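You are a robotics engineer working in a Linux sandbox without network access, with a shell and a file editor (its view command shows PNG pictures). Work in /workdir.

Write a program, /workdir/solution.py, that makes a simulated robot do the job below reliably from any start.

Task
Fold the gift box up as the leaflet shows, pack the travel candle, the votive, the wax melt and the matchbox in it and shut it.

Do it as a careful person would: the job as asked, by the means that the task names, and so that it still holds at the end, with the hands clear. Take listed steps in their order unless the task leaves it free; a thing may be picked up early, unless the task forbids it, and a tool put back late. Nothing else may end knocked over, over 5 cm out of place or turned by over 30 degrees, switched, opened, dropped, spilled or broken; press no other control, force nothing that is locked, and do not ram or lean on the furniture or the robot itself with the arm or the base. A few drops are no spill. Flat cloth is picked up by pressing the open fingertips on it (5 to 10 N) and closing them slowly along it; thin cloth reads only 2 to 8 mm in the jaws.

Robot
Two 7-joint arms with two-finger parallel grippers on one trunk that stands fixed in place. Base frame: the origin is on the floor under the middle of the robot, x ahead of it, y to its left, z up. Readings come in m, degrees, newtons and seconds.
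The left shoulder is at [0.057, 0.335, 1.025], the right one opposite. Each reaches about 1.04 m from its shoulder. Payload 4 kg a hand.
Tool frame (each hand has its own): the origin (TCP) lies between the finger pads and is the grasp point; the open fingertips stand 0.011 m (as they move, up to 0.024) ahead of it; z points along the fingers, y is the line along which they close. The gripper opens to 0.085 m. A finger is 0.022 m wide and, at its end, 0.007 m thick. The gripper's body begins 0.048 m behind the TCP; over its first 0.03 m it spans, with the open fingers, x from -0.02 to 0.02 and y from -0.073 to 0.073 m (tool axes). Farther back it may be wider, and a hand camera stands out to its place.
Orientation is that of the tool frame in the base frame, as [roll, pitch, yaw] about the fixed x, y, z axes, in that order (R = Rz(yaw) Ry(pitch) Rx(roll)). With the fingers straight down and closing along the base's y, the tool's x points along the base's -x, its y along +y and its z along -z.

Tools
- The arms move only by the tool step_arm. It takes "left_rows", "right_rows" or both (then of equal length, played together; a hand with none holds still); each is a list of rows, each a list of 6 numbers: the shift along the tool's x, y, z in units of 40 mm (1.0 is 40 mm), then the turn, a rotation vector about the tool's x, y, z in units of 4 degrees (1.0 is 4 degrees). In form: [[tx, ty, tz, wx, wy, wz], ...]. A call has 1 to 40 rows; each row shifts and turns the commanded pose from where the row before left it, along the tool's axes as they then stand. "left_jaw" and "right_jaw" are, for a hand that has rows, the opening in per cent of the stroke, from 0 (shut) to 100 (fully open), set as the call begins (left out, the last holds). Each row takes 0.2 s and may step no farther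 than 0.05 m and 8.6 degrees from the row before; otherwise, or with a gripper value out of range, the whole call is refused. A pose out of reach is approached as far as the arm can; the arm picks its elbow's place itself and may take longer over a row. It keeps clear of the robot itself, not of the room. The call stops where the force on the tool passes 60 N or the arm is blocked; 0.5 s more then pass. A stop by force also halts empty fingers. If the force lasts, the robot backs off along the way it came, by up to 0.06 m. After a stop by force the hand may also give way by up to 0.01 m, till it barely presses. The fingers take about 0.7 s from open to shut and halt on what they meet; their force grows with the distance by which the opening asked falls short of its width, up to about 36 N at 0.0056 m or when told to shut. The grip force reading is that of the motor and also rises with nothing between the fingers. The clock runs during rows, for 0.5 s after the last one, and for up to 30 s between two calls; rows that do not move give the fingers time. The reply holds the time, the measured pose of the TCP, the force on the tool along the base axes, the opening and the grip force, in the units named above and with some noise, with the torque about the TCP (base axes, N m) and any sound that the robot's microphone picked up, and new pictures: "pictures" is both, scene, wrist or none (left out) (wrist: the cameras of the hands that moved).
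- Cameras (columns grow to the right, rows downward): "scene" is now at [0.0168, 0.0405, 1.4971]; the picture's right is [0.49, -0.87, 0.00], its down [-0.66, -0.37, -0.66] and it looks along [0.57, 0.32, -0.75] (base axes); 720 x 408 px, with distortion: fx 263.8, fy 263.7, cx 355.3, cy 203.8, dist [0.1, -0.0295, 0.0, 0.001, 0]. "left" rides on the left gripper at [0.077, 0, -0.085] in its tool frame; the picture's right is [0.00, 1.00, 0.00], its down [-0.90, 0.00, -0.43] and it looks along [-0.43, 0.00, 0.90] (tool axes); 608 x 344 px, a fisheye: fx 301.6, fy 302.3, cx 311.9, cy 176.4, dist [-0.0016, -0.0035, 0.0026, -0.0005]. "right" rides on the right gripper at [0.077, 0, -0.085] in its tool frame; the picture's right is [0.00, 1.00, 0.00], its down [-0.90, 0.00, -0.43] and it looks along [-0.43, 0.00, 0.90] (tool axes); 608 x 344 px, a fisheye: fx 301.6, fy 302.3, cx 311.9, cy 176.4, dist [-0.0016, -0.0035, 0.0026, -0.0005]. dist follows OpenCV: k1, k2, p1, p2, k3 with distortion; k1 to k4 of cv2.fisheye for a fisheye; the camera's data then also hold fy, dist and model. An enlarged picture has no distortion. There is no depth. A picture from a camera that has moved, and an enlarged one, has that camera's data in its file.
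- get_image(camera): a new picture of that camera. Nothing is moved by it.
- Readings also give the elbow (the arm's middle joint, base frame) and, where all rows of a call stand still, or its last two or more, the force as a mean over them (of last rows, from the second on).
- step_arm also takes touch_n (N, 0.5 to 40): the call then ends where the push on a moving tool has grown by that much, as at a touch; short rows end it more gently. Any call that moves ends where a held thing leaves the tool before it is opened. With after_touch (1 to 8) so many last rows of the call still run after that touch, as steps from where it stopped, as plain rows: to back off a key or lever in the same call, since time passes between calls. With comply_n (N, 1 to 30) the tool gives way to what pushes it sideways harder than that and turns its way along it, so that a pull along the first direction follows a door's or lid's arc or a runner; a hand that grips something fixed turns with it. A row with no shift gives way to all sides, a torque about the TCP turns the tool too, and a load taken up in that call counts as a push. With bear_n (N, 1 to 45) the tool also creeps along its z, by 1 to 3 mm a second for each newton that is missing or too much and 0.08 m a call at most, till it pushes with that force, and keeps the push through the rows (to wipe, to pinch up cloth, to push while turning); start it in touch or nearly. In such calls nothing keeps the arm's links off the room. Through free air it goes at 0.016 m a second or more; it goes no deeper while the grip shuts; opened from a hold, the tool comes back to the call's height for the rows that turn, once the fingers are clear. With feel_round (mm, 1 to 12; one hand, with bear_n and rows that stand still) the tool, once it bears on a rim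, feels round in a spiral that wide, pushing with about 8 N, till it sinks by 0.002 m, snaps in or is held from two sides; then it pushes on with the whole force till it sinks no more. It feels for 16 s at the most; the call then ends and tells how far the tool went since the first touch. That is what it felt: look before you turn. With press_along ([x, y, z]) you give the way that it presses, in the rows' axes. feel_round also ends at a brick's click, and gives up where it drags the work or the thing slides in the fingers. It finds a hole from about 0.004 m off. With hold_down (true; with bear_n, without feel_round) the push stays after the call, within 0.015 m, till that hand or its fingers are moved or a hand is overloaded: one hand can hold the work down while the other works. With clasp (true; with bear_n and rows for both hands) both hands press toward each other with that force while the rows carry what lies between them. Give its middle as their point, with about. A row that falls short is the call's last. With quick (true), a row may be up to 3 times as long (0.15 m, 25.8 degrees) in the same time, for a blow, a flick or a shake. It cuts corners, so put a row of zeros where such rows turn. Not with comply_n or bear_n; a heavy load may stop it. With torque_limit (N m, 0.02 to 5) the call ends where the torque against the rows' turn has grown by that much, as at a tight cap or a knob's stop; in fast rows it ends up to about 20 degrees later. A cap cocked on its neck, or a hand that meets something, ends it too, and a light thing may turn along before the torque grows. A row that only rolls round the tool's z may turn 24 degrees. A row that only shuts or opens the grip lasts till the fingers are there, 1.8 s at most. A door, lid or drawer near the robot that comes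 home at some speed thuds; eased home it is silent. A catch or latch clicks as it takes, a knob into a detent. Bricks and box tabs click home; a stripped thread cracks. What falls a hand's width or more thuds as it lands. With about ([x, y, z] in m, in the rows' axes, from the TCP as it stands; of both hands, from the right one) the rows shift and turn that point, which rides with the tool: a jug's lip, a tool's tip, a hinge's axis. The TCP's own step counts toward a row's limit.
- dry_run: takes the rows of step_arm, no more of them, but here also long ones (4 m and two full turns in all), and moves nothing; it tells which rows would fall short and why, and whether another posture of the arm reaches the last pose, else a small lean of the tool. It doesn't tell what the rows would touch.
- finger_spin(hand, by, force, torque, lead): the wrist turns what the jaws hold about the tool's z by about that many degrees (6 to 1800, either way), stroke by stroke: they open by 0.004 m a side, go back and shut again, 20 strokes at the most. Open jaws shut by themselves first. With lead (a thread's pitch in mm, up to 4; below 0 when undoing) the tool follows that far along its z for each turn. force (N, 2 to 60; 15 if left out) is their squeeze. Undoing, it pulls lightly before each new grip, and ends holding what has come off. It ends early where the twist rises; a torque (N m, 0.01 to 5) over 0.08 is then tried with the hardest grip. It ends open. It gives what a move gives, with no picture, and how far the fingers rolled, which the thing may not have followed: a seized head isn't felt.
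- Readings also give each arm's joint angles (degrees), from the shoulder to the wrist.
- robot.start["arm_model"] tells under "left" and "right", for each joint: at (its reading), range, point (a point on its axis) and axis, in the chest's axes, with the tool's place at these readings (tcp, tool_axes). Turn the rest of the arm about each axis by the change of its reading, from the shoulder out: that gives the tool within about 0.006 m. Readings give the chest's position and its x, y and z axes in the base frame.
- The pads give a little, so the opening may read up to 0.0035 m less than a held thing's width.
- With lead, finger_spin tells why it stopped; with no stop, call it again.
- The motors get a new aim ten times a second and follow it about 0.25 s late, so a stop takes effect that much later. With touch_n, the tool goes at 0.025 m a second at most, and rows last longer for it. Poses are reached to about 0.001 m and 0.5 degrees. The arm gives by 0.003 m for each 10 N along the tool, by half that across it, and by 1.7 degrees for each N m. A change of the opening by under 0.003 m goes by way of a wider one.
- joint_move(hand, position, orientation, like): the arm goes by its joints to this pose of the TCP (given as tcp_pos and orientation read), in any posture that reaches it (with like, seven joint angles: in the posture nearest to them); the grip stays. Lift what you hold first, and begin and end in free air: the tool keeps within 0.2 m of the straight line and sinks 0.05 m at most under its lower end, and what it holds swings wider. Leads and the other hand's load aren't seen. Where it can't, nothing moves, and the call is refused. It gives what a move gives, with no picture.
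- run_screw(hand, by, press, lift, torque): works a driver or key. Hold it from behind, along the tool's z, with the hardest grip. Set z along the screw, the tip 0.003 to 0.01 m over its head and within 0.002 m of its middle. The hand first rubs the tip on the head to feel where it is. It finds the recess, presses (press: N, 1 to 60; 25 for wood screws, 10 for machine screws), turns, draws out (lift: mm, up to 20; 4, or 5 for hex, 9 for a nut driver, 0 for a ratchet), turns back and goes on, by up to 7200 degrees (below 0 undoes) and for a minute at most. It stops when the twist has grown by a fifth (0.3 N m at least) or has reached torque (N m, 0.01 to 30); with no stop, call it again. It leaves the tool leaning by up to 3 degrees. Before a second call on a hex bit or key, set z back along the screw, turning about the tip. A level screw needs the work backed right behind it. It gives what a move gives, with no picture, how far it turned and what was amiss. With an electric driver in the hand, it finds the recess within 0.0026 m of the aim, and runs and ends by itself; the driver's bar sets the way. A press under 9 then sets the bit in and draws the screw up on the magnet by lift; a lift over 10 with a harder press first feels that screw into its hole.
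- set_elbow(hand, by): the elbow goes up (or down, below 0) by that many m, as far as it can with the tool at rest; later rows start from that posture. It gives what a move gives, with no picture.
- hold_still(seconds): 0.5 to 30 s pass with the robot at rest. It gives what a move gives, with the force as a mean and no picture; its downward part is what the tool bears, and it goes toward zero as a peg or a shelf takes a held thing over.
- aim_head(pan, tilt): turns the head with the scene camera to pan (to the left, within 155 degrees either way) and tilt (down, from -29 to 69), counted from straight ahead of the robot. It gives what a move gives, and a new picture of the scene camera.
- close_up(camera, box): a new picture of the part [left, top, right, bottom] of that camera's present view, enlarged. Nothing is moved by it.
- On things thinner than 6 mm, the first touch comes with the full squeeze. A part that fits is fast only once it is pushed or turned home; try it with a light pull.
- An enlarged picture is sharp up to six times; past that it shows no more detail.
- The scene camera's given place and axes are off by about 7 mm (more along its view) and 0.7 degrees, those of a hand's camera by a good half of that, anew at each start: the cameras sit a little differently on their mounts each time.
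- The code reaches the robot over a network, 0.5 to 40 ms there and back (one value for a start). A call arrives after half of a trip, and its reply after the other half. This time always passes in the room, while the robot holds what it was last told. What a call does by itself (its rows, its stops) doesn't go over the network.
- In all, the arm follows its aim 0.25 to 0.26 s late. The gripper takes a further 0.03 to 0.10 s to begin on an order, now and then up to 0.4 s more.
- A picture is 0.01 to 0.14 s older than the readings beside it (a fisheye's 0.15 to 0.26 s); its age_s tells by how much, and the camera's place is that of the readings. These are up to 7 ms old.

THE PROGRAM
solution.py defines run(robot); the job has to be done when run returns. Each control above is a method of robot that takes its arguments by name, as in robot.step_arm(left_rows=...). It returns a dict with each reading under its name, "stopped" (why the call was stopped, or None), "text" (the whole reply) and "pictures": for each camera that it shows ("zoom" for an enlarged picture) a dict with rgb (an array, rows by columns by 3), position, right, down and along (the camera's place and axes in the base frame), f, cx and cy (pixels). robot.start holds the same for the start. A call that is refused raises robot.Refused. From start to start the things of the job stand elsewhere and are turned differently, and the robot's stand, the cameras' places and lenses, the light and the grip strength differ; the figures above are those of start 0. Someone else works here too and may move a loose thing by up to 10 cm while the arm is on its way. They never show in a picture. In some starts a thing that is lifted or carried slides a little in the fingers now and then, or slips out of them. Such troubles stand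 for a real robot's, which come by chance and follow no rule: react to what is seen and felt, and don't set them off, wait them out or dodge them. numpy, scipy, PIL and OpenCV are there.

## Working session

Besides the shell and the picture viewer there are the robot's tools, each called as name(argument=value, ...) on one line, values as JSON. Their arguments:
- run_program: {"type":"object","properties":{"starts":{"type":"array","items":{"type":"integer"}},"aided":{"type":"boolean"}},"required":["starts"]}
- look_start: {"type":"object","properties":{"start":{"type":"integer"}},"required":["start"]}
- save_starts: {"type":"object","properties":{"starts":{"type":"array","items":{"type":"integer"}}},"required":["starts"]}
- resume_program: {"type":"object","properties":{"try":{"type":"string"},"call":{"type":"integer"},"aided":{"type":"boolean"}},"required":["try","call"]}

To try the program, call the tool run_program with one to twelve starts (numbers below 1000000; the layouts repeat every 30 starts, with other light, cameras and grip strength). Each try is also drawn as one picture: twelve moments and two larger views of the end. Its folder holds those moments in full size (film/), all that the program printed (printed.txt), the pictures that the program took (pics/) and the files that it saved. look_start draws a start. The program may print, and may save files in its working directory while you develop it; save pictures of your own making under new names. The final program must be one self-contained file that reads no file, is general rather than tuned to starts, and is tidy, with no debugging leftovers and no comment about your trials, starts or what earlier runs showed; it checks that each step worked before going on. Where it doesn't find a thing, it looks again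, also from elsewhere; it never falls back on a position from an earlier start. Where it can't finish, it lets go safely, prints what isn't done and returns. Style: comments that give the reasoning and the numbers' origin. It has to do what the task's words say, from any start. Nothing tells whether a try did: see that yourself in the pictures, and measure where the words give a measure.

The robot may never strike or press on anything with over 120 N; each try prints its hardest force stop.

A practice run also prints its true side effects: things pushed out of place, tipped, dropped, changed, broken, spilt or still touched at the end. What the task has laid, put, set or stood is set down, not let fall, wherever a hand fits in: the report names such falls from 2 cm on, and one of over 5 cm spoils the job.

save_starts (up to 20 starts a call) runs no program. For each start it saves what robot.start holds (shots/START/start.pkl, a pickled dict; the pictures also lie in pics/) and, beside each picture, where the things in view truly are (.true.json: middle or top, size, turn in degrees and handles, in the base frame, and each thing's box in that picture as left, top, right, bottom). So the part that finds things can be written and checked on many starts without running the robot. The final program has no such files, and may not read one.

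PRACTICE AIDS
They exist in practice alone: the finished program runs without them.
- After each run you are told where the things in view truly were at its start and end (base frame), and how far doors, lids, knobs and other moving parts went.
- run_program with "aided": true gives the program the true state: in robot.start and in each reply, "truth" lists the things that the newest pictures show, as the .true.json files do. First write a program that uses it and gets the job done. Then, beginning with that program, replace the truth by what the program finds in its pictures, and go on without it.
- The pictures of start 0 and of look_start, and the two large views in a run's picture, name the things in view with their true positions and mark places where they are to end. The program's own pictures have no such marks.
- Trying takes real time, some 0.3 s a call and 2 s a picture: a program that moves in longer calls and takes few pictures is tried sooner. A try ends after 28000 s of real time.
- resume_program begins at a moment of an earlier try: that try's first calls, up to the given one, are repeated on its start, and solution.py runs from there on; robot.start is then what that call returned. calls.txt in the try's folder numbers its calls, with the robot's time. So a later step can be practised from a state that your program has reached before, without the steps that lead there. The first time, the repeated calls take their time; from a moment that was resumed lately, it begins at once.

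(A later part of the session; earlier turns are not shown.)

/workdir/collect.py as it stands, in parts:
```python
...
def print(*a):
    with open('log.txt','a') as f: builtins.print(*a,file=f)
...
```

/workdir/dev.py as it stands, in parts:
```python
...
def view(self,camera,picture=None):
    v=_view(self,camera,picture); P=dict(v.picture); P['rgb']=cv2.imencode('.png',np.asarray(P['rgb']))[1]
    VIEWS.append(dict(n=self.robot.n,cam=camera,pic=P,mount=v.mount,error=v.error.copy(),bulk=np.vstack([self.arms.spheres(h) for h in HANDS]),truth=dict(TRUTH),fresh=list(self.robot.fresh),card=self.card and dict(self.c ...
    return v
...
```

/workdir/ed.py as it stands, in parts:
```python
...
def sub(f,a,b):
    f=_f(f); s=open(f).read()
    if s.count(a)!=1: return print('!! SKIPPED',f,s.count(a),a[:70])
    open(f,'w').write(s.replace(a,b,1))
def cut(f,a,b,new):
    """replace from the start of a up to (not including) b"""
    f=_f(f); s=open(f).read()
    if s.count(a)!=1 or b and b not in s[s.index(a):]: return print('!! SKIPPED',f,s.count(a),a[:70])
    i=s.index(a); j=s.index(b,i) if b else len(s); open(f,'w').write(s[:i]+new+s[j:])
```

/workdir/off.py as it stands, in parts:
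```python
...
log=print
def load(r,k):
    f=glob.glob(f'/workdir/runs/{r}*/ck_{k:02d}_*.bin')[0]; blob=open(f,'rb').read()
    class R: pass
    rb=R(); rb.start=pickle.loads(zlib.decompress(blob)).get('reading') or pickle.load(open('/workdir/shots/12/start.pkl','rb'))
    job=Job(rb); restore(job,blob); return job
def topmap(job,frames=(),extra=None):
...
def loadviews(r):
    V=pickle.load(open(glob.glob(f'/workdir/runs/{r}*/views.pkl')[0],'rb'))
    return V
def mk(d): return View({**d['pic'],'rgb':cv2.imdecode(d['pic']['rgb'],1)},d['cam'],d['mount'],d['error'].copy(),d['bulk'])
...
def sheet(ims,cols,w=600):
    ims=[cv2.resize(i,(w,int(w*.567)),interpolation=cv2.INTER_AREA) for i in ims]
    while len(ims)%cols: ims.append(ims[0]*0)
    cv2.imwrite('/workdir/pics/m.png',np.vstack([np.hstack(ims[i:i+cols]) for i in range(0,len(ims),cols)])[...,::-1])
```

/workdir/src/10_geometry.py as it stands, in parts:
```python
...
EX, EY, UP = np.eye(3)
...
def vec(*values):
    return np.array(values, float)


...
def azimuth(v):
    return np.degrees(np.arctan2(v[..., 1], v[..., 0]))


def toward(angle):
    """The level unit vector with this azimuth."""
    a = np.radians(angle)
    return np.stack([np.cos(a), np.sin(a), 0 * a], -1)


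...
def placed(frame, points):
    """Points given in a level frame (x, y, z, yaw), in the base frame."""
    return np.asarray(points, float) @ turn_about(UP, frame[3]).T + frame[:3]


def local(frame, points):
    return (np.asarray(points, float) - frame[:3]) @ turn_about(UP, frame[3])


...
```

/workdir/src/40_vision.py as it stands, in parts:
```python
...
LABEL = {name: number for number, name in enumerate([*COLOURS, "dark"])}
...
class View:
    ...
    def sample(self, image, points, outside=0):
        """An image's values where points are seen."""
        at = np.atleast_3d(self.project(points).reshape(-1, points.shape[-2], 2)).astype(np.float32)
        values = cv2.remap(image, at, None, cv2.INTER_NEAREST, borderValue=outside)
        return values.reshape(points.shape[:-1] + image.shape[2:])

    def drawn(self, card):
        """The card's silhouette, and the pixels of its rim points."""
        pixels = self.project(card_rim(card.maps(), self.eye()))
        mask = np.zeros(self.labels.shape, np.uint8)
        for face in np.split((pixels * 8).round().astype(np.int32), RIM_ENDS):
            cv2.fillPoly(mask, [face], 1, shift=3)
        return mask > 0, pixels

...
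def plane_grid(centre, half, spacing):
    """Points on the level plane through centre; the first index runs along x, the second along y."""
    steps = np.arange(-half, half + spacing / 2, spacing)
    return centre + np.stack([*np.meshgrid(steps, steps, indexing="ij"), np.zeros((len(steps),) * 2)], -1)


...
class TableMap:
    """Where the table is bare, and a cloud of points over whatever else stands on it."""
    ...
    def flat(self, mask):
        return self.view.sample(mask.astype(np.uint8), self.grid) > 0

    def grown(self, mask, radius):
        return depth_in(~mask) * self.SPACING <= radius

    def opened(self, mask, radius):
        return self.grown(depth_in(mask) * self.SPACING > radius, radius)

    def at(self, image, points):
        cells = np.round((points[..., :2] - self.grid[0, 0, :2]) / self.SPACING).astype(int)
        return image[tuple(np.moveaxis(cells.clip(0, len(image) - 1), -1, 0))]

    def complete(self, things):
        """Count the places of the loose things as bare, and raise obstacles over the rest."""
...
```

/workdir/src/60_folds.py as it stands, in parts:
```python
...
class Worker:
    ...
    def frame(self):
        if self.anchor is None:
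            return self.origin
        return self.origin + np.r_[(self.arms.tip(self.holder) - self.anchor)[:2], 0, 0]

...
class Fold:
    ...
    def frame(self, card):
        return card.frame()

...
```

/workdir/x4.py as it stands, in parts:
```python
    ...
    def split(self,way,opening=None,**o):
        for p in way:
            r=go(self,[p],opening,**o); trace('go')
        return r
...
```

View /workdir/pics/m.png

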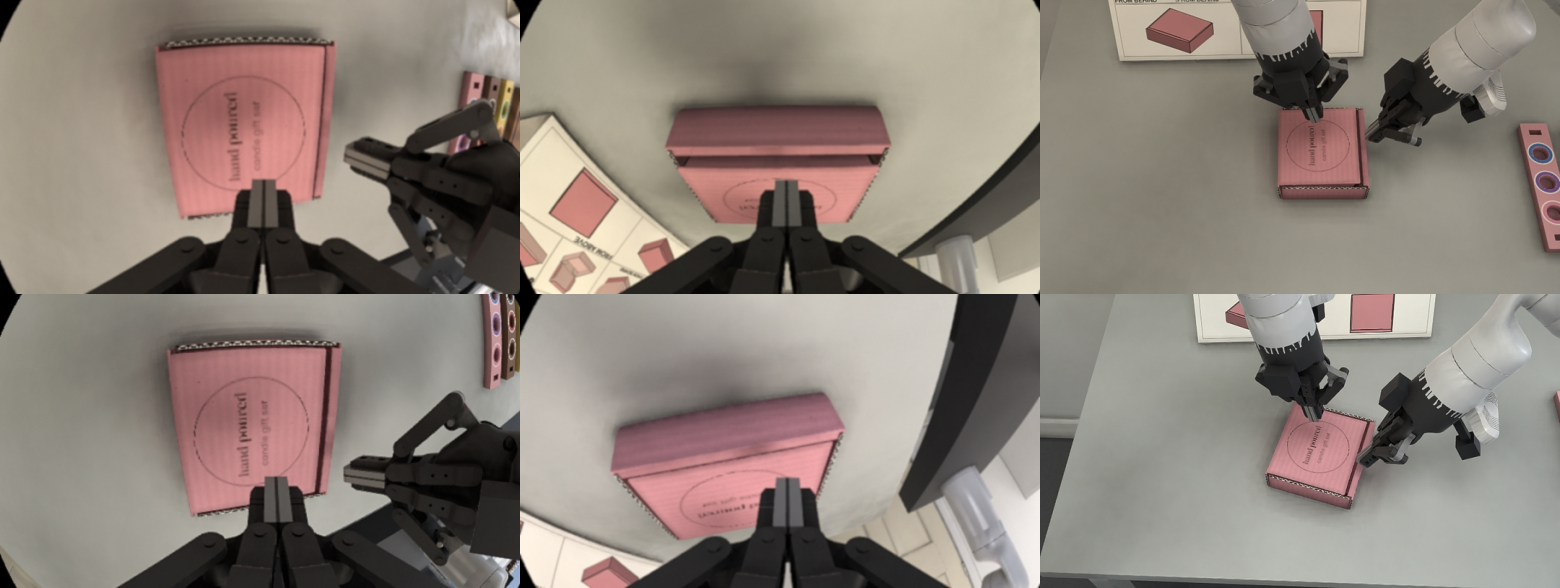

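View /workdir/pics/m2.png

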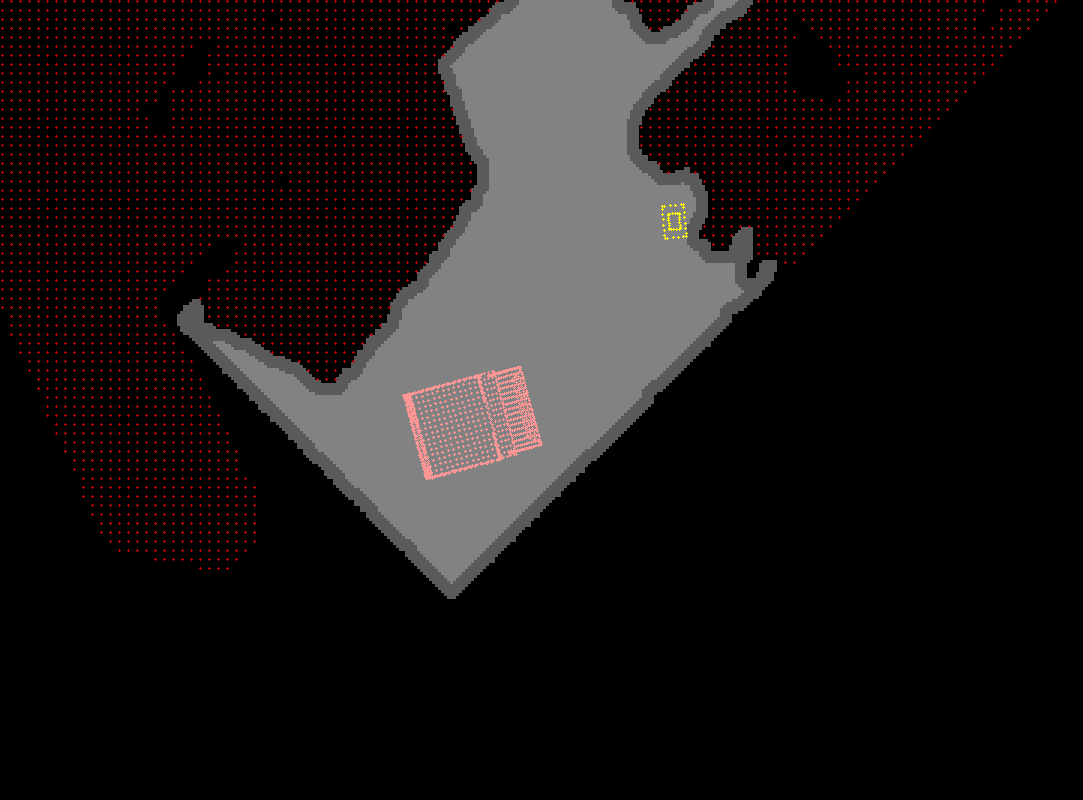

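```bash
cd /workdir && ls runs/076_start112/pics | head -30; python3 - <<'E'
exec(open('/workdir/off.py').read())
job=load('076_start112',99); v=job.scene.wide; im=np.array(v.picture['rgb']).copy()
P=job.scene.ground.points; P=P[P[:,2]<745]
print(v.picture.keys()); 
try:
    for q in v.pixels(P): cv2.circle(im,(int(q[0]),int(q[1])),0,(255,0,0),-1)
except Exception as e: print(e)
fs=sorted(glob.glob('/workdir/runs/076_start112/film/*.png')); print(fs)
sheet([im,np.array(v.picture['rgb']),cv2.imread(fs[0])[...,::-1],cv2.imread(fs[4])[...,::-1]],2,800)
E
cat src/40_*.py
```

```text
000_left.json
000_left.png
000_right.json
000_right.png
000_scene.json
000_scene.png
003_scene.json
003_scene.png
004_zoom.json
004_zoom.png
008_right.json
008_right.png
012_right.json
012_right.png
016_right.json
016_right.png
022_zoom.json
022_zoom.png
025_scene.json
025_scene.png
026_zoom.json
026_zoom.png
030_left.json
030_left.png
034_left.json
034_left.png
038_left.json
038_left.png
041_zoom.json
041_zoom.png
dict_keys(['position', 'right', 'down', 'along', 'f', 'cx', 'cy', 'fy', 'dist', 'model', 'age_s', 'rgb'])
'View' object has no attribute 'pixels'
['/workdir/runs/076_start112/film/00_0s.png', '/workdir/runs/076_start112/film/01_36s.png', '/workdir/runs/076_start112/film/02_57s.png', '/workdir/runs/076_start112/film/03_95s.png', '/workdir/runs/076_start112/film/04_138s.png', '/workdir/runs/076_start112/film/05_197s.png', '/workdir/runs/076_start112/film/06_245s.png', '/workdir/runs/076_start112/film/07_353s.png', '/workdir/runs/076_start112/film/08_489s.png', '/workdir/runs/076_start112/film/09_639s.png', '/workdir/runs/076_start112/film/10_714s.png', '/workdir/runs/076_start112/film/11_795s.png']
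# ---------------------------------------------------------------------------------------------
# Seeing
# ---------------------------------------------------------------------------------------------

# Colours as (log red/green, log blue/green), less those of the picture's greys. Taken that way
# they vary by about 0.03 between cameras and lights. The candle's is its label's, the matchbox's its top's.
COLOURS = {"grey": (0, 0), "card": (0.30, 0.06), "travel candle": (0.14, -0.26), "votive": (0.23, -0.70),
           "wax melt": (0.19, 0.32), "matchbox": (-0.28, 0.30)}
LABEL = {name: number for number, name in enumerate([*COLOURS, "dark"])}

# The task gives a good half of 7 mm and 0.7 degrees as a hand camera's error, and all of it for the
# scene camera.
ERROR_SPREAD = np.repeat([[5, 0.4], [8, 0.7]], 3, axis=1)

RIM = [along_outline(panel[3], 6) for panel in PANELS.values()]
RIM_PANEL = np.repeat(np.arange(len(RIM)), [len(rim) for rim in RIM])
RIM_ENDS = np.cumsum([len(rim) for rim in RIM])[:-1]
RIM = np.vstack(RIM)


def card_rim(maps, eye):
    """The rim of each panel's face toward the eye. The cut edges are brown and don't count."""
    axes, shifts = (np.array(part) for part in zip(*maps.values()))
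    from_above = ((eye - shifts) * axes[:, :, 2]).sum(1) > THICK / 2
    shifts = shifts + axes[:, :, 2] * THICK * from_above[:, None]
    return (axes[RIM_PANEL] @ RIM[:, :, None])[:, :, 0] + shifts[RIM_PANEL]


def closed(mask, size=5):
    return cv2.morphologyEx(mask.astype(np.uint8), cv2.MORPH_CLOSE, np.ones((size, size), np.uint8)) > 0


def depth_in(mask):
    return cv2.distanceTransform(mask.astype(np.uint8), cv2.DIST_L2, 5)


class View:
    """A picture with its pixels sorted by colour.

    error holds the camera's shift and turn on its mount, in the mount's axes. blockers are spheres
    round what may hide the card.
    """

    def __init__(self, picture, camera, mount, error, blockers):
        self.picture, self.camera, self.mount, self.error = picture, camera, mount, error
        self.smooth = cv2.GaussianBlur(np.asarray(picture["rgb"], np.float32), (0, 0), 0.7) + 4
        light = self.smooth.mean(2)
        colour = np.log(self.smooth[..., [0, 2]] / self.smooth[..., 1:2])
        greys = (light > 80) & (np.abs(colour[..., 0]) < 0.2) & (np.abs(colour[..., 1] + 0.1) < 0.3)
        if not greys.any():
            raise Failed("a picture shows nothing to judge its colours by")
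        colour -= np.median(colour[greys], axis=0)
        self.light = light / np.median(light[greys])
        self.labels = np.argmin([((colour - known) ** 2).sum(2) for known in COLOURS.values()], 0).astype(np.uint8)
        self.labels[self.light < 0.33] = LABEL["dark"]
        self.pink = closed(self.labels == LABEL["card"])  # closed over the creases and the slits
        self.blocked = self.discs(blockers + [0, 0, 0, 3])
        self.hidden = (self.blocked | ~closed(self.labels != LABEL["dark"], 9)) & ~self.pink
        self.usable = depth_in(np.pad(~self.hidden, 1))[1:-1, 1:-1] > 3
        # The distance to the pink's outline, with hidden pixels taken to be like their nearest neighbours.
        nearest = ndimage.distance_transform_edt(self.hidden, return_distances=False, return_indices=True)
        filled = self.pink[tuple(nearest)]
        signed = np.where(filled, 0.5 - depth_in(filled), depth_in(~filled) - 0.5)
        self.outline_distance = cv2.GaussianBlur(signed.clip(-200, 200), (0, 0), 0.8)

    def eye(self):
        return vec(*self.picture["position"]) * 1000 + self.mount @ self.error[:3]

    def project(self, points):
        """The columns and rows of points, by OpenCV's lens models; far off the picture if behind it."""
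        p = self.picture
        axes = turn(self.mount @ self.error[3:]) @ np.column_stack([p["right"], p["down"], p["along"]])
        x, y, z = np.moveaxis((points - self.eye()) @ axes, -1, 0)
        k = p.get("dist")
        if p.get("model") == "fisheye":
            off = np.hypot(x, y) + 1e-9
            angle = np.arctan2(off, z)
            scale = angle * np.polyval([*k[::-1], 1], np.minimum(angle, 1.3) ** 2) / off
            x, y = x * scale, y * scale
        else:
            x, y = x / np.maximum(z, 1), y / np.maximum(z, 1)
            if k is not None:
                r2 = np.minimum(x * x + y * y, 3)
                scale = np.polyval([k[4], k[1], k[0], 1], r2) + 2 * np.clip(k[2] * y + k[3] * x, -0.1, 0.1)
                x, y = x * scale + k[3] * r2, y * scale + k[2] * r2
        return np.stack([p["cx"] + p["f"] * x, p["cy"] + p.get("fy", p["f"]) * y], -1).clip(-5000, 5000)

    def discs(self, spheres):
        mask = np.zeros(self.labels.shape, np.uint8)
        rays = spheres[:, :3] - self.eye()
        distance = np.linalg.norm(rays, axis=1)
        ahead = (rays @ self.picture["along"] > 0.3 * distance) & (distance > spheres[:, 3] * 1.05)
        across = np.cross(rays, self.picture["down"] + 0.01 * np.asarray(self.picture["right"]))
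        across /= np.linalg.norm(across, axis=1, keepdims=True)
        upward = np.cross(rays, across) / distance[:, None]
        ring = toward(np.arange(0, 360, 30))
        for centre, radius, a, b, far in zip(*(part[ahead] for part in (spheres[:, :3], spheres[:, 3], across, upward, distance))):
            rim = centre + radius / np.sqrt(1 - (radius / far) ** 2) * (ring[:, :1] * a + ring[:, 1:2] * b)
            cv2.fillPoly(mask, [self.project(rim).round().astype(np.int32)], 1)
        return mask > 0

    def sample(self, image, points, outside=0):
        """An image's values where points are seen."""
        at = np.atleast_3d(self.project(points).reshape(-1, points.shape[-2], 2)).astype(np.float32)
        values = cv2.remap(image, at, None, cv2.INTER_NEAREST, borderValue=outside)
        return values.reshape(points.shape[:-1] + image.shape[2:])

    def drawn(self, card):
        """The card's silhouette, and the pixels of its rim points."""
        pixels = self.project(card_rim(card.maps(), self.eye()))
        mask = np.zeros(self.labels.shape, np.uint8)
        for face in np.split((pixels * 8).round().astype(np.int32), RIM_ENDS):
            cv2.fillPoly(mask, [face], 1, shift=3)
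        return mask > 0, pixels

    def area_per_pixel(self, card):
        return (np.linalg.norm(card.frame()[:3] - self.eye()) / self.picture["f"]) ** 2

    def outline_points(self, card):
        """Which rim points lie on the silhouette's outline, where nothing hides it."""
        mask, pixels = self.drawn(card)
        pixels = pixels[None].astype(np.float32)
        depth = cv2.remap(depth_in(closed(mask)), pixels, None, cv2.INTER_LINEAR, borderValue=9)[0]
        usable = cv2.remap(self.usable.astype(np.uint8), pixels, None, cv2.INTER_NEAREST)[0]
        return (depth < 1.8) & (usable > 0)

    def offsets(self, maps, chosen):
        """How many pixels those rim points lie outside the pink."""
        pixels = self.project(card_rim(maps, self.eye())[chosen])
        return ndimage.map_coordinates(self.outline_distance, pixels.T[::-1], order=1, mode="nearest")


def agreement(card, views):
    """The area in square mm where the model covers pink, less that where it covers something else."""
    total = 0.0
    for view in views:
        mask = view.drawn(card)[0]
        total += (2 * np.count_nonzero(mask & view.pink) - np.count_nonzero(mask & ~view.hidden)) * view.area_per_pixel(card)
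    return total


def scanned(card, views, name, values, reluctance=0.5):
    """The card with that one value tried in turn; the present one is kept unless another is clearly better."""
    trials = [card] + [card.changed({name: value}) for value in values]
    return max(trials, key=lambda trial: agreement(trial, views) - reluctance * abs(trial[name] - card[name]))


def fitted(card, views, spread, errors=None, prior=None):
    """Fit the card's outline to the pink one by robust Gauss-Newton steps.

    spread names the values to fit, with how far each may be from the prior's. errors, if given, are
    the cameras' mounting errors and are fitted too, in place. Returns the card, the share of its
    visible outline that lies within 2 pixels or 2.5 mm of the pink's, and how uncertain each value remains.
    """
    names, cameras = list(spread), sorted({view.camera for view in views}) if errors else []
    x = np.concatenate([[card[name] for name in names]] + [errors[camera] for camera in cameras])
    expected = np.r_[[(prior or card)[name] for name in names], np.zeros(6 * len(cameras))]
    sigma = np.concatenate([list(spread.values())] + [ERROR_SPREAD[int(camera == "scene")] for camera in cameras])

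    def unpack(x):
        for i, camera in enumerate(cameras):
            errors[camera][:] = x[len(names) + 6 * i:][:6]
        return card.changed(dict(zip(names, x)))

    def offsets(x):
        maps = unpack(x).maps()
        return np.concatenate([view.offsets(maps, part) for view, part in zip(views, chosen)])

    for pixels in (12, 6, 3, 2, 1.5) if not errors else (20, 12, 6, 3, 2, 1.5, 1.5):
        chosen = [view.outline_points(unpack(x)) for view in views]
        for _ in range(2):
            now = offsets(x)
            slopes = np.stack([(offsets(x + 0.1 * unit) - now) / 0.1 for unit in np.eye(len(x))], 1)
            # Neighbouring points share their errors, so ten of them count as one.
            weights = 0.1 / (1 + (now / pixels) ** 2) ** 2
            stiffness = slopes.T @ (slopes * weights[:, None]) + np.diag(sigma ** -2.0)
            x = x - np.linalg.solve(stiffness, slopes.T @ (weights * now) + (x - expected) / sigma ** 2)
    sizes = np.concatenate([np.linalg.norm(card_rim(unpack(x).maps(), view.eye())[part] - view.eye(), axis=1) / view.picture["f"]
                            for view, part in zip(views, chosen)])
    close = np.abs(offsets(x)) < np.maximum(2, 2.5 / sizes)
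    doubt = dict(zip(names, np.sqrt(np.diag(np.linalg.inv(stiffness)))))
    return unpack(x), close.sum() / max(len(close), 40), doubt


def plane_grid(centre, half, spacing):
    """Points on the level plane through centre; the first index runs along x, the second along y."""
    steps = np.arange(-half, half + spacing / 2, spacing)
    return centre + np.stack([*np.meshgrid(steps, steps, indexing="ij"), np.zeros((len(steps),) * 2)], -1)


def find_blank(view, table, doubt):
    """The flat blank as the pink patch of about its area, 690 square cm; None if there is none."""
    grid = plane_grid(vec(500, 0, table + THICK), 1000, 4)
    patches, count = ndimage.label(ndimage.binary_opening(view.sample(view.pink.astype(np.uint8), grid), iterations=2))
    areas = np.bincount(patches.ravel())[1:] * 16
    if not count or areas.max() < 40000:
        return None
    middle = grid[patches == np.argmax(areas) + 1].mean(0)
    offset = Card(dict(x=0, y=0, z=0, yaw=0)).points().mean(0)[1]
    fits = []
    for half in (0, 180):  # the outline is nearly the same end for end, so both ways are fitted
        trials = [Card(dict(zip("xyz", middle - toward(yaw + 90) * offset), z=table, yaw=yaw))
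                  for yaw in range(half, half + 180, 6)]
        rough = max(trials, key=lambda card: agreement(card, [view]))
        fits.append(fitted(rough, [view], dict(x=30, y=30, yaw=15, z=doubt)))
    card, share, _ = max(fits, key=lambda fit: fit[1])
    return card if share > 0.7 else None


class TableMap:
    """Where the table is bare, and a cloud of points over whatever else stands on it."""

    SPACING = 5.0

    def __init__(self, view, blank):
        self.view, self.level = view, blank["z"]
        self.grid = plane_grid(vec(500, -100, self.level), 900, self.SPACING)
        # The table is the smooth grey round the blank. Even against the grey wall its edge is a step
        # of over 2 per cent a pixel. Its holes are the blank and the loose things.
        steps = np.hypot(*(cv2.Sobel(np.log(view.smooth), -1, dx, 1 - dx) for dx in (0, 1))).max(2) / 8
        plain = (steps < 0.014) & (view.labels == LABEL["grey"]) & (view.light > 0.55) & ~view.blocked
        patches = view.sample(ndimage.label(ndimage.binary_opening(plain, iterations=2))[0].astype(np.float32), self.grid).astype(int)
        self.card = self.flat(view.drawn(blank)[0])
        beside = np.bincount(patches[self.grown(self.card, 40)], minlength=2)[1:]
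        bare = self.grown(np.isin(patches, 1 + np.flatnonzero(beside > 0.1 * beside.max())), 7)
        hull = np.zeros(bare.shape, np.uint8)
        self.top = cv2.fillConvexPoly(hull, cv2.convexHull(np.argwhere(bare)[:, ::-1].astype(np.int32)), 1) > 0
        self.open_ground = bare | (self.grown(self.card, 20) & self.top)
        self.room, self.points = None, None

    def flat(self, mask):
        return self.view.sample(mask.astype(np.uint8), self.grid) > 0

    def grown(self, mask, radius):
        return depth_in(~mask) * self.SPACING <= radius

    def opened(self, mask, radius):
        return self.grown(depth_in(mask) * self.SPACING > radius, radius)

    def at(self, image, points):
        cells = np.round((points[..., :2] - self.grid[0, 0, :2]) / self.SPACING).astype(int)
        return image[tuple(np.moveaxis(cells.clip(0, len(image) - 1), -1, 0))]

    def complete(self, things):
        """Count the places of the loose things as bare, and raise obstacles over the rest."""
        view = self.view
        loose = self.flat(view.discs(np.array([(*thing.middle(), 48) for thing in things])))
        free = ~self.opened(~(self.open_ground | (loose & self.top)), 9)
        self.room = depth_in(free) * self.SPACING
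        floor = self.flat((view.light < 0.65) & np.isin(view.labels, (LABEL["grey"], LABEL["dark"]))) & ~self.top
        clear = free | floor | loose | self.grown(self.card, 10)
        # What is narrower than 30 mm is the table's own edge or a leg; what is nearer than 230 mm, the robot.
        taken = self.opened(self.flat(~view.blocked) & ~clear, 15) & (self.grid[..., 0] > 230)
        # One picture has no depth, so each thing is taken to be as tall as its outline allows, up to the leaflet's 270 mm.
        columns = self.grid[::3, ::3][taken[::3, ::3]][:, None] + np.arange(0, 280, 18.0)[:, None] * UP
        eye = view.eye()
        behind = eye + (columns - eye) * ((eye[2] - self.level) / (eye[2] - columns[..., 2:]))
        self.points = columns[np.cumsum(self.at(clear, behind), axis=1) == 0]


# Each thing's height, the width at which it is gripped, its length across that, and the area
# and height of the patch of its colour. The votive and the melt show their sides too.
THINGS = {"travel candle": (26, 48, 48, 1130, 26), "matchbox": (17, 36, 53, 1850, 17),
          "votive": (28, 41, 41, 1320, 14), "wax melt": (18, 44, 46, 1400, 9)}


class Thing:
    """A thing to pack: the middle of its foot, and the azimuth of its length."""

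    def __init__(self, name, foot, heading=0.0):
        self.name, self.foot, self.heading = name, foot, heading
        self.height, self.width, self.length, _, self.level = THINGS[name]
        self.round = name != "matchbox"
        self.radius = (self.length if self.round else np.hypot(self.width, self.length)) / 2

    def middle(self):
        return self.foot + UP * self.height / 2

    def points(self, heights=(0.4, 1)):
        corners = vec((1, 1, 0), (1, -1, 0), (-1, -1, 0), (-1, 1, 0)) * (self.length, self.width, 0) / 2
        rim = toward(np.arange(0, 360, 22.5)) * self.radius if self.round else np.vstack([corners, along_outline(corners, 9)])
        rim = np.vstack([rim, rim * 0.5])
        return np.vstack([placed((*self.foot, self.heading), rim + UP * self.height * h) for h in heights])


def find_thing(view, name, ground, near, within, spacing=1.5):
    """The thing whose foot is about as high as near and within that far of it; None if it isn't seen."""
    height, width, _, area, level = THINGS[name]
    grid = plane_grid(near + UP * level, within + 45, spacing)
    labels, size = view.sample(view.labels, grid), round(8 / spacing) | 1
    # Where the votive's yellow blurs into the grey table, it has the candle's colour.
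    near_votive = depth_in(closed(labels != LABEL["votive"], size)) < 4 / spacing
    labels[near_votive & (labels == LABEL["travel candle"])] = LABEL["votive"]
    own = ndimage.binary_fill_holes(closed(labels == LABEL[name], size))  # over the lettering
    patches, count = ndimage.label(~closed(~own, size))
    found = []
    for number, box in enumerate(ndimage.find_objects(patches), 1):
        cells = grid[box][patches[box] == number]
        middle = cells.mean(0)
        ray = view.eye() - middle
        sides = width * 2 * (height - level) * np.hypot(*ray[:2]) / ray[2]
        misfit = abs(np.log(len(cells) * spacing ** 2 / (area + sides)))
        if misfit > 0.4 or np.linalg.norm(middle[:2] - near[:2]) > within:
            continue
        spreads, directions = np.linalg.eigh(np.cov(cells[:, :2].T))
        ring = middle + toward(np.arange(0, 360, 15)) * 55
        # Bare table round it tells it from the pieces of the other kit, some of which have its colour.
        if spreads[1] > 5 * spreads[0] or ground.at(ground.open_ground, ring).mean() < 0.35:
            continue
        (x, y), (a, b), angle = cv2.minAreaRect(cells[:, :2].astype(np.float32))
        heading = angle + 90 * (b > a)
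        if name == "matchbox":
            middle = vec(x, y, middle[2])
        found.append((misfit + np.linalg.norm(middle - near) / 1500, Thing(name, middle - UP * level, heading)))
    return min(found, key=lambda pair: pair[0])[1] if found else None
```

View /workdir/pics/m.png

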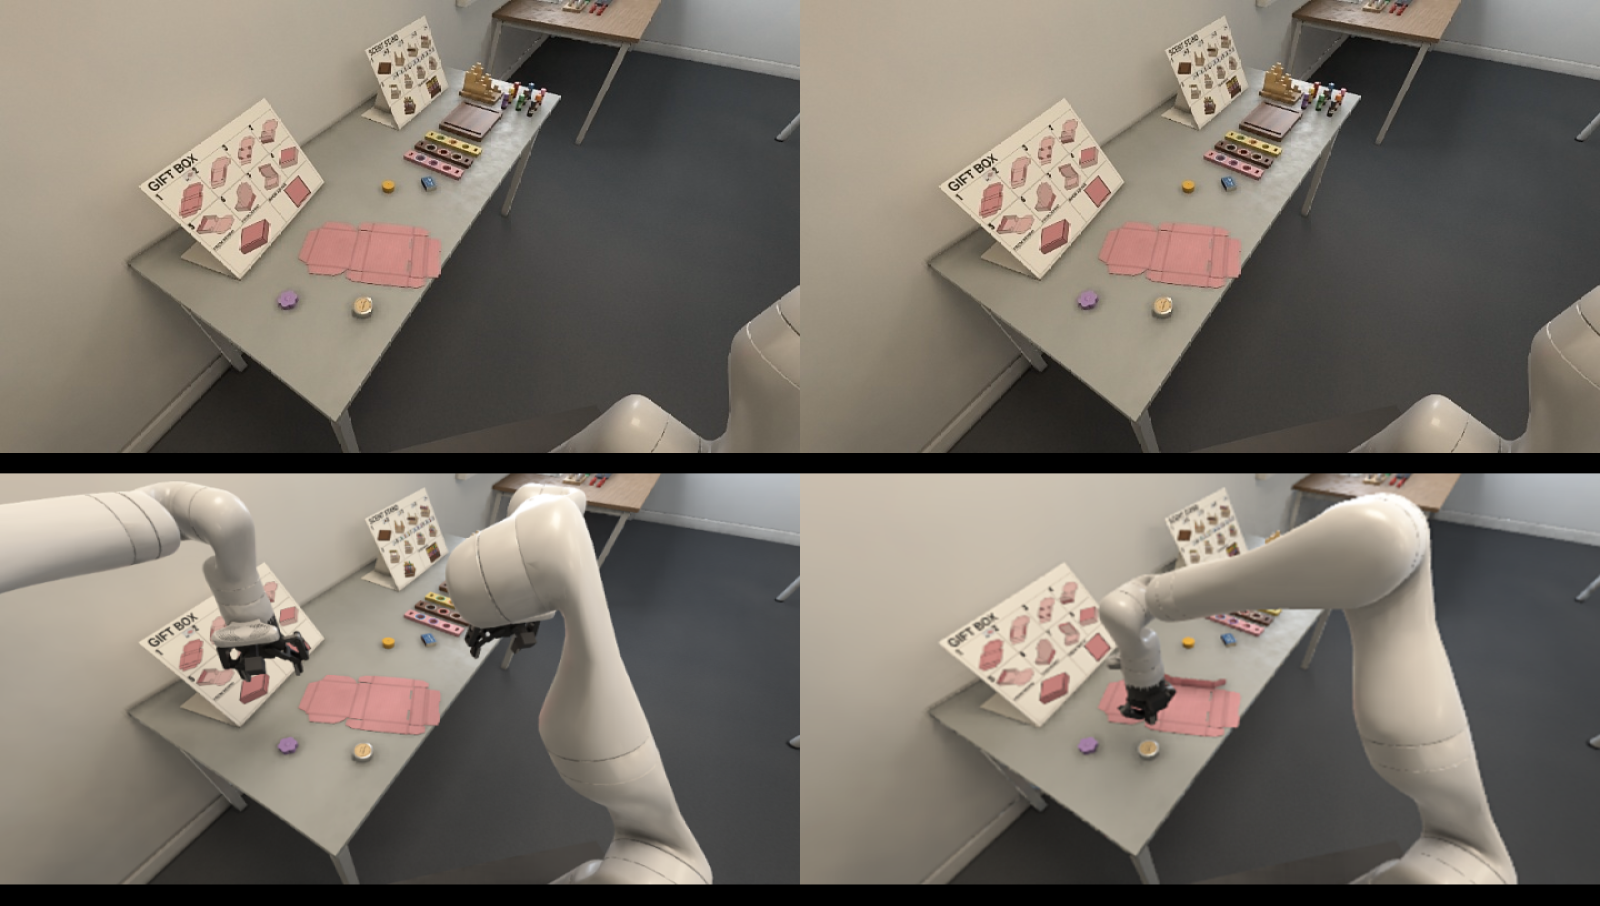

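```bash
cd /workdir && cat src/70_*.py | sed -n 1,110p; cat > t84.py <<'E'
exec(open('/workdir/off.py').read())
for d in sorted(glob.glob('/workdir/runs/07[356]_start*')):
    r=d.split('/')[-1]
    try: job=load(r,1)
    except Exception as e: continue
    g=job.scene.ground; P=g.grid[g.top][:,:2].astype(np.float32)
    (x,y),(a,b),ang=cv2.minAreaRect(P); n=toward(ang+90*(a>b)); n*=np.sign(n[:2]@(x,y))
    print(r,round(max(a,b)),round(min(a,b)),round(azimuth(n),1),'front',round((P@n[:2]).min()),'back',round((P@n[:2]).max()))
E
python3 t84.py
```

```text
# ---------------------------------------------------------------------------------------------
# Keeping track of the table, the box and the things
# ---------------------------------------------------------------------------------------------

USUAL_TABLE = 740.0  # only the first guess at its height; pictures and a touch correct it
TALLEST = 320.0  # until the table is mapped, the hands stay this high over it
# Stances that take the arms out of the scene camera's sight, tried in turn.
OUT_OF_SIGHT = [{"left": (360, 600), "right": (150, -730)}, {"left": (150, 730), "right": (360, -600)}]


class Scene:
    """What the robot knows of the room, and the looking that keeps it up to date."""

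    def __init__(self, robot, arms):
        self.robot, self.arms = robot, arms
        self.errors = {camera: np.zeros(6) for camera in (*HANDS, "scene")}
        self.card = self.ground = self.wide = None
        self.things, self.packed = {}, {}
        self.calibrated = []

    def view(self, camera, picture=None):
        if picture is None:
            picture = self.robot.get_image(camera=camera)["pictures"][camera]
        mount = np.eye(3) if camera == "scene" else self.arms.measured(camera)[1]
        blockers = [self.arms.spheres(hand) for hand in HANDS]
        return View(picture, camera, mount, self.errors[camera], np.vstack(blockers))

    def close_up(self, centre, half):
        """The scene camera's view of that many mm to either side of a point."""
        rows, columns = self.wide.labels.shape
        wide = min(self.wide.picture["f"] * half / np.linalg.norm(centre - self.wide.eye()) * 1.15, columns / 2)
        size = vec(wide, min(0.6 * wide, rows / 2))
        middle = self.wide.project(centre).clip(size, vec(columns, rows) - size)
        box = np.r_[middle - size, middle + size].round().astype(int).tolist()
        return self.view("scene", self.robot.close_up(camera="scene", box=box)["pictures"]["zoom"])

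    def planner(self, card=None, without=None):
        """A planner that avoids the fixed things, the loose ones but one, and the card if given."""
        things = [thing.points() for name, thing in {**self.things, **self.packed}.items() if name != without]
        return Planner(self.arms, self.card["z"], np.vstack([self.ground.points, *things] + ([card.points()] if card else [])))

    def survey(self):
        """Find the blank, the four things and the room that the table leaves."""
        pan, tilt = self.arms.reading["head pan, tilt"]
        table, doubt = (self.card["z"], 0.01) if self.card else (USUAL_TABLE, 20)
        planner = self.planner() if self.card else Planner(self.arms, table + TALLEST - 100, np.zeros((1, 3)))
        for parks, aside in zip(OUT_OF_SIGHT * 3, (0, 0, 35, -35, 70, -70)):
            planner.travel({hand: stance((x, y, table + TALLEST), np.sign(y) * 90) for hand, (x, y) in parks.items()})
            if aside:
                self.robot.aim_head(pan=pan + aside, tilt=min(tilt, 50))
            self.wide = self.view("scene")
            self.card = find_blank(self.wide, table, doubt)
            if self.card is None:
                continue
            self.ground = TableMap(self.wide, self.card)
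            self.things = {}
            if self.search_things(THINGS):
                self.ground.complete(self.things.values())
                return
        raise Failed("could not find the blank" if self.card is None else
                     "could not find the " + ", ".join(name for name in THINGS if name not in self.things))

    def search_things(self, names):
        """Look for things in close-ups all round the box; True if all were found."""
        middle, missing = self.card.points().mean(0) * (1, 1, 0) + UP * self.card["z"], list(names)
        for shift, half in [(0 * UP, 480)] + [(toward(angle) * 300, 330) for angle in range(0, 360, 60)]:
            view = self.close_up(middle + shift, half)
            for name in list(missing):
                thing = find_thing(view, name, self.ground, middle + shift, half + 70, 2.0)
                if thing:
                    self.things[name] = thing
                    missing.remove(name)
            if not missing:
                return True
        return False

    def notice_moved_things(self, view):
        """Someone else may move a thing by up to 100 mm."""
        for name, known in self.things.items():
            thing = find_thing(view, name, self.ground, known.foot, 130, 2.0)
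            if thing and np.linalg.norm(thing.foot - known.foot) > 20:
                self.things[name] = thing

    def calibrate(self, hand):
        """Fit a hand camera's mount, and the scene camera's, to views of the flat blank from three sides."""
        for _ in range(3):
            views = []
            heading = azimuth(self.card.frame()[:3] - SHOULDER * MIRROR[hand])
            planner = self.planner()
            for side, height in ((90, 200), (-90, 170), (0, 130)):
                middle = placed(self.card.frame(), (0, 40, height))
                poses = np.array([stance(middle - toward(heading) * back, heading + side, tilt, heading + 180)
                                  for back in range(30, 330, 30) for tilt in (0, 25)])
                margins = [planner.sweep(hand, [pose])[0] for pose in poses]
                planner.travel({hand: poses[np.argmax(np.minimum(margins, 6))]}, {hand: 0})
                self.arms.grip(hand, 0, wait=1)
                views.append(self.view(hand))
            self.card = self.refound(views[-1:])
            if not self.calibrated:
                self.feel_height(hand)
            planner.park(hand)
            views.append(self.close_up(placed(self.card.frame(), (0, 50, 0)), 300))
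            self.card = self.refound(views[-1:])
            # A view from before someone moved the blank would spoil the fit.
            if all(np.linalg.norm((self.refound([view]).frame() - self.card.frame())[:2]) < 35 for view in views):
                self.card, share, _ = fitted(self.card, views, dict(x=20, y=20, yaw=5), self.errors)
                if share > 0.8:
                    self.calibrated.append(hand)
                    return
                self.errors[hand][:] = self.errors["scene"][:] = 0
073_start63 1800 1100 0.0 front 300 back 1400
073_start66 1305 661 45.0 front 297 back 958
073_start67 1065 655 -0.0 front 255 back 910
073_start75 1015 655 -0.0 front 250 back 905
073_start79 1301 661 45.0 front 301 back 962
073_start82 1163 654 45.0 front 202 back 856
073_start84 1065 655 0.0 front 300 back 955
073_start85 1273 665 45.0 front 247 back 912
075_start65 1800 1150 -0.0 front 250 back 1400
075_start68 1276 658 45.0 front 301 back 958
075_start69 1287 663 45.5 front 244 back 906
075_start70 1234 658 45.0 front 301 back 958
075_start71 1800 1150 -0.0 front 250 back 1400
075_start73 1280 658 45.0 front 350 back 1008
075_start74 1248 661 45.0 front 247 back 909
075_start76 1015 660 -0.0 front 250 back 910
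075_start77 1800 1200 -0.0 front 200 back 1400
075_start78 1276 658 45.0 front 350 back 1008
075_start80 1760 1150 -0.0 front 250 back 1400
075_start81 1670 1030 -0.0 front 200 back 1230
076_start100 1241 668 45.0 front 301 back 969
076_start101 1800 1150 0.0 front 250 back 1400
076_start103 1312 658 45.0 front 350 back 1008
076_start104 1273 661 45.0 front 251 back 912
076_start106 1015 660 -0.0 front 250 back 910
076_start107 1903 969 -20.5 front 49 back 1017
076_start112 1177 665 45.0 front 198 back 863
076_start113 1290 665 45.0 front 301 back 965
076_start116 1800 1150 -0.0 front 250 back 1400
076_start117 1070 660 -0.0 front 250 back 910
076_start119 1015 655 -0.0 front 255 back 910
076_start98 1273 661 45.0 front 301 back 962
```

```bash
cd /workdir && cat > t85.py <<'E'
exec(open('/workdir/off.py').read())
ims=[]
for r in ('076_start101','076_start107','075_start77','075_start81'):
    job=load(r,1); ims+=[np.array(job.scene.wide.picture['rgb']),topmap(job)[:,::1][0:800]]
    g=job.scene.ground; t=cv2.resize(g.top.astype('uint8'),None,fx=3,fy=3,interpolation=0)[::-1,::-1][100:900]>0
    ims[-1]=ims[-1].copy(); ims[-1][t^ndimage.binary_erosion(t,iterations=3)]=(0,255,0)
sheet(ims,4,450)
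E
python3 t85.py
```

```text
(no output)
```

View /workdir/pics/m.png

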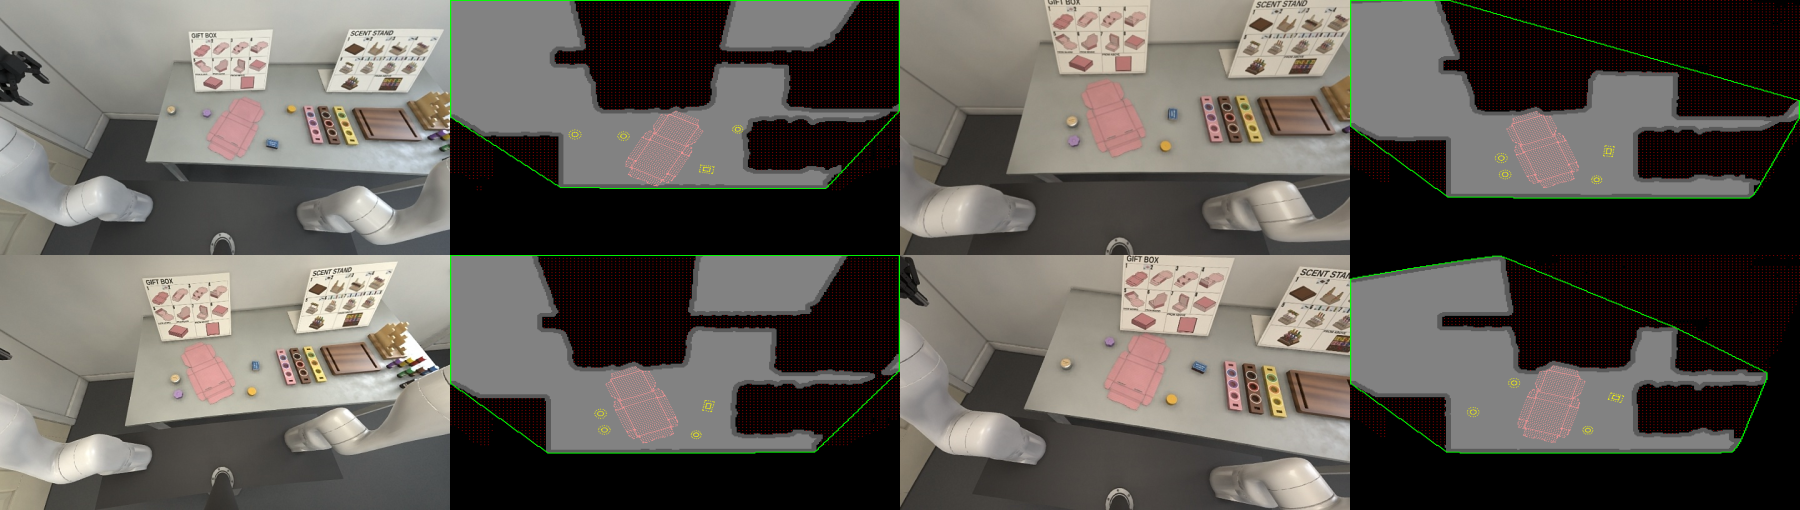

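```bash
cd /workdir && cp -r src /tmp/src_076 && cat > e1.py <<'E'
from ed import *
cut('40','''class TableMap:''','''    def flat(self, mask):''','''class TableMap:
    """Where the table is bare, and a cloud of points over whatever else stands on it and over the wall behind."""

    SPACING = 5.0
    DEPTH = 650.0  # the table's, measured in pictures that show its back edge

    def __init__(self, view, blank):
        self.view, self.level = view, blank["z"]
        self.grid = plane_grid(vec(500, -100, self.level), 900, self.SPACING)
        # The table is the smooth grey round the blank. Its holes are the blank and the loose things.
        # The edges of things are steps of over 2 per cent a pixel; only where it glares is it as rough itself.
        steps = np.hypot(*(cv2.Sobel(np.log(view.smooth), -1, dx, 1 - dx) for dx in (0, 1))).max(2) / 8
        grey = (view.labels == LABEL["grey"]) & (view.light > 0.55) & ~view.blocked
        self.card = self.flat(view.drawn(blank)[0])
        bare = self.round_blank(grey & (steps < 0.014))
        self.frame = self.corner(bare)
        inside = local(self.frame, self.grid)
        self.top = (inside[..., 0] >= 0) & (inside[..., 0] <= self.DEPTH) & (inside[..., 1] <= 0)
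        glare = self.round_blank(grey & (steps < 0.035)) & (inside[..., 0] < self.DEPTH / 3)
        self.open_ground = (self.grown(bare | glare, 7) | self.grown(self.card, 20)) & self.top
        self.room, self.points = None, None

    def round_blank(self, mask):
        """The cells of those patches of a picture's mask that border on the blank."""
        patches = self.view.sample(ndimage.label(ndimage.binary_opening(mask, iterations=2))[0].astype(np.float32), self.grid).astype(int)
        beside = np.bincount(patches[self.grown(self.card, 40)], minlength=2)[1:]
        return np.isin(patches, 1 + np.flatnonzero(beside > 0.1 * beside.max()))

    def corner(self, bare):
        """The frame at the table's near left corner, with x toward the wall.

        The table can have the wall's very grey, so only its longest straight edge over the dark floor is trusted.
        """
        cells = self.grid[self.grown(bare, 7)]
        rim = self.grid[self.grown(bare, 7) & ~bare & self.grown(self.flat(self.view.light < 0.55), 25)]
        lines = [(np.bincount((rim @ toward(yaw) / self.SPACING).clip(0).astype(int))[1:], yaw) for yaw in np.arange(-80, 80, 0.5)]
        counts, yaw = max(lines, key=lambda line: line[0].max(initial=0))
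        near = (np.argmax(counts) + 1) * self.SPACING
        left = (cells @ toward(yaw + 90))[np.abs(cells @ toward(yaw) - near - 40) < 30].max()
        return np.r_[near * toward(yaw) + left * toward(yaw + 90) + UP * self.level, yaw]

''')
cut('40','''        floor = self.flat((view.light''','''        # One picture has no depth''','''        floor = self.flat((view.light < 0.65) & np.isin(view.labels, (LABEL["grey"], LABEL["dark"]))) & ~self.top
        clear = free | floor | loose | self.grown(self.card, 10)
        # What is narrower than 30 mm is the table's own edge.
        taken = self.opened(self.flat(~view.blocked) & ~clear & self.top, 15)
''')
sub('40','''        self.points = columns[np.cumsum(self.at(clear, behind), axis=1) == 0]''','''        wall = [(self.DEPTH, y, z) for y in range(-1500, 1000, 20) for z in range(0, 800, 20)]
        self.points = np.vstack([columns[np.cumsum(self.at(clear, behind), axis=1) == 0], placed(self.frame, wall)])''')
E
cat ed.py; python3 e1.py; cat > t85.py <<'E'
exec(open('/workdir/off.py').read())
ims=[]; seen=set()
for d in sorted(glob.glob('/workdir/runs/07[356]_start*'))[::-1]:
    r=d.split('/')[-1]; k=int(r.split('start')[1])%30
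    try: job=load(r,1); V=[v for v in loadviews(r) if v['cam']=='scene' and 'dist' in v['pic'] and v['pic']['dist'] is not None]
    except Exception as e: continue
    sc=job.scene; v=mk(V[-1]); v.error[:]=sc.errors['scene']; old=sc.ground
    g=sc.ground=TableMap(v,sc.card); g.complete(sc.things.values())
    print(r,g.frame.round(1),len(g.points))
    m=topmap(job).copy(); o=cv2.resize((old.room>0).astype('uint8'),None,fx=3,fy=3,interpolation=0)[::-1,::-1][100:900]>0
    m[o^ndimage.binary_erosion(o,iterations=2)]=(0,255,0); cv2.putText(m,r,(10,780),0,2,(255,255,255),3); ims.append(m)
sheet(ims[:30],5,390)
E
python3 t85.py
```

```text
import glob
def _f(f): return glob.glob(f'/workdir/src/{f}*.py')[0] if f.isdigit() else '/workdir/'+f
def sub(f,a,b):
    f=_f(f); s=open(f).read()
    if s.count(a)!=1: return print('!! SKIPPED',f,s.count(a),a[:70])
    open(f,'w').write(s.replace(a,b,1))
def cut(f,a,b,new):
    """replace from the start of a up to (not including) b"""
    f=_f(f); s=open(f).read()
    if s.count(a)!=1 or b and b not in s[s.index(a):]: return print('!! SKIPPED',f,s.count(a),a[:70])
    i=s.index(a); j=s.index(b,i) if b else len(s); open(f,'w').write(s[:i]+new+s[j:])
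076_start98 [704.7 655.3 739.4 -45. ] 28630
076_start119 [255.   15.  739.6   0. ] 15326
076_start117 [250.   70.  739.6   0. ] 15135
076_start116 [250.  365.  739.6   0. ] 22647
076_start113 [199.6 224.6 739.6  45. ] 27176
076_start112 [701.9 518.1 739.8 -45. ] 26506
076_start107 [203.6 415.6 739.6  -0.5] 23060
076_start106 [255.   15.  739.7   0. ] 17204
076_start104 [201.8 151.8 739.5  45. ] 30173
076_start103 [203.6 299.3 739.5  44.5] 27701
076_start101 [253.2 365.6 739.6  -0.5] 24913
076_start100 [269.6 154.6 739.7  45. ] 22249
075_start81 [205.  420.  739.7   0. ] 21027
075_start80 [250.  365.  739.6   0. ] 24838
075_start78 [237.5 257.5 739.6  45. ] 25933
075_start77 [196.4 414.9 739.6   0.5] 25315
075_start76 [255.   15.  739.7   0. ] 17142
075_start74 [199.3 154.3 739.7  45. ] 30261
075_start73 [199.8 294.4 739.9  45.5] 27243
075_start71 [246.8 364.9 739.7   0.5] 22690
075_start70 [272.7 152.6 739.5  45.5] 23206
075_start69 [199.7 154.3 739.5  45.5] 27978
075_start68 [234.6 189.6 739.6  45. ] 24715
075_start65 [250.  365.  739.5   0. ] 23053
073_start85 [199.3 154.3 739.9  45. ] 28602
073_start84 [305.   65.  739.6   0. ] 17081
073_start82 [696.9 513.1 739.9 -45. ] 36302
073_start79 [199.6 224.6 739.5  45. ] 26058
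073_start75 [255.   15.  739.7   0. ] 15067
073_start67 [255.   65.  739.9   0. ] 16210
073_start66 [199.6 224.6 739.6  45. ] 24691
073_start63 [305.  415.  739.6   0. ] 22610
```

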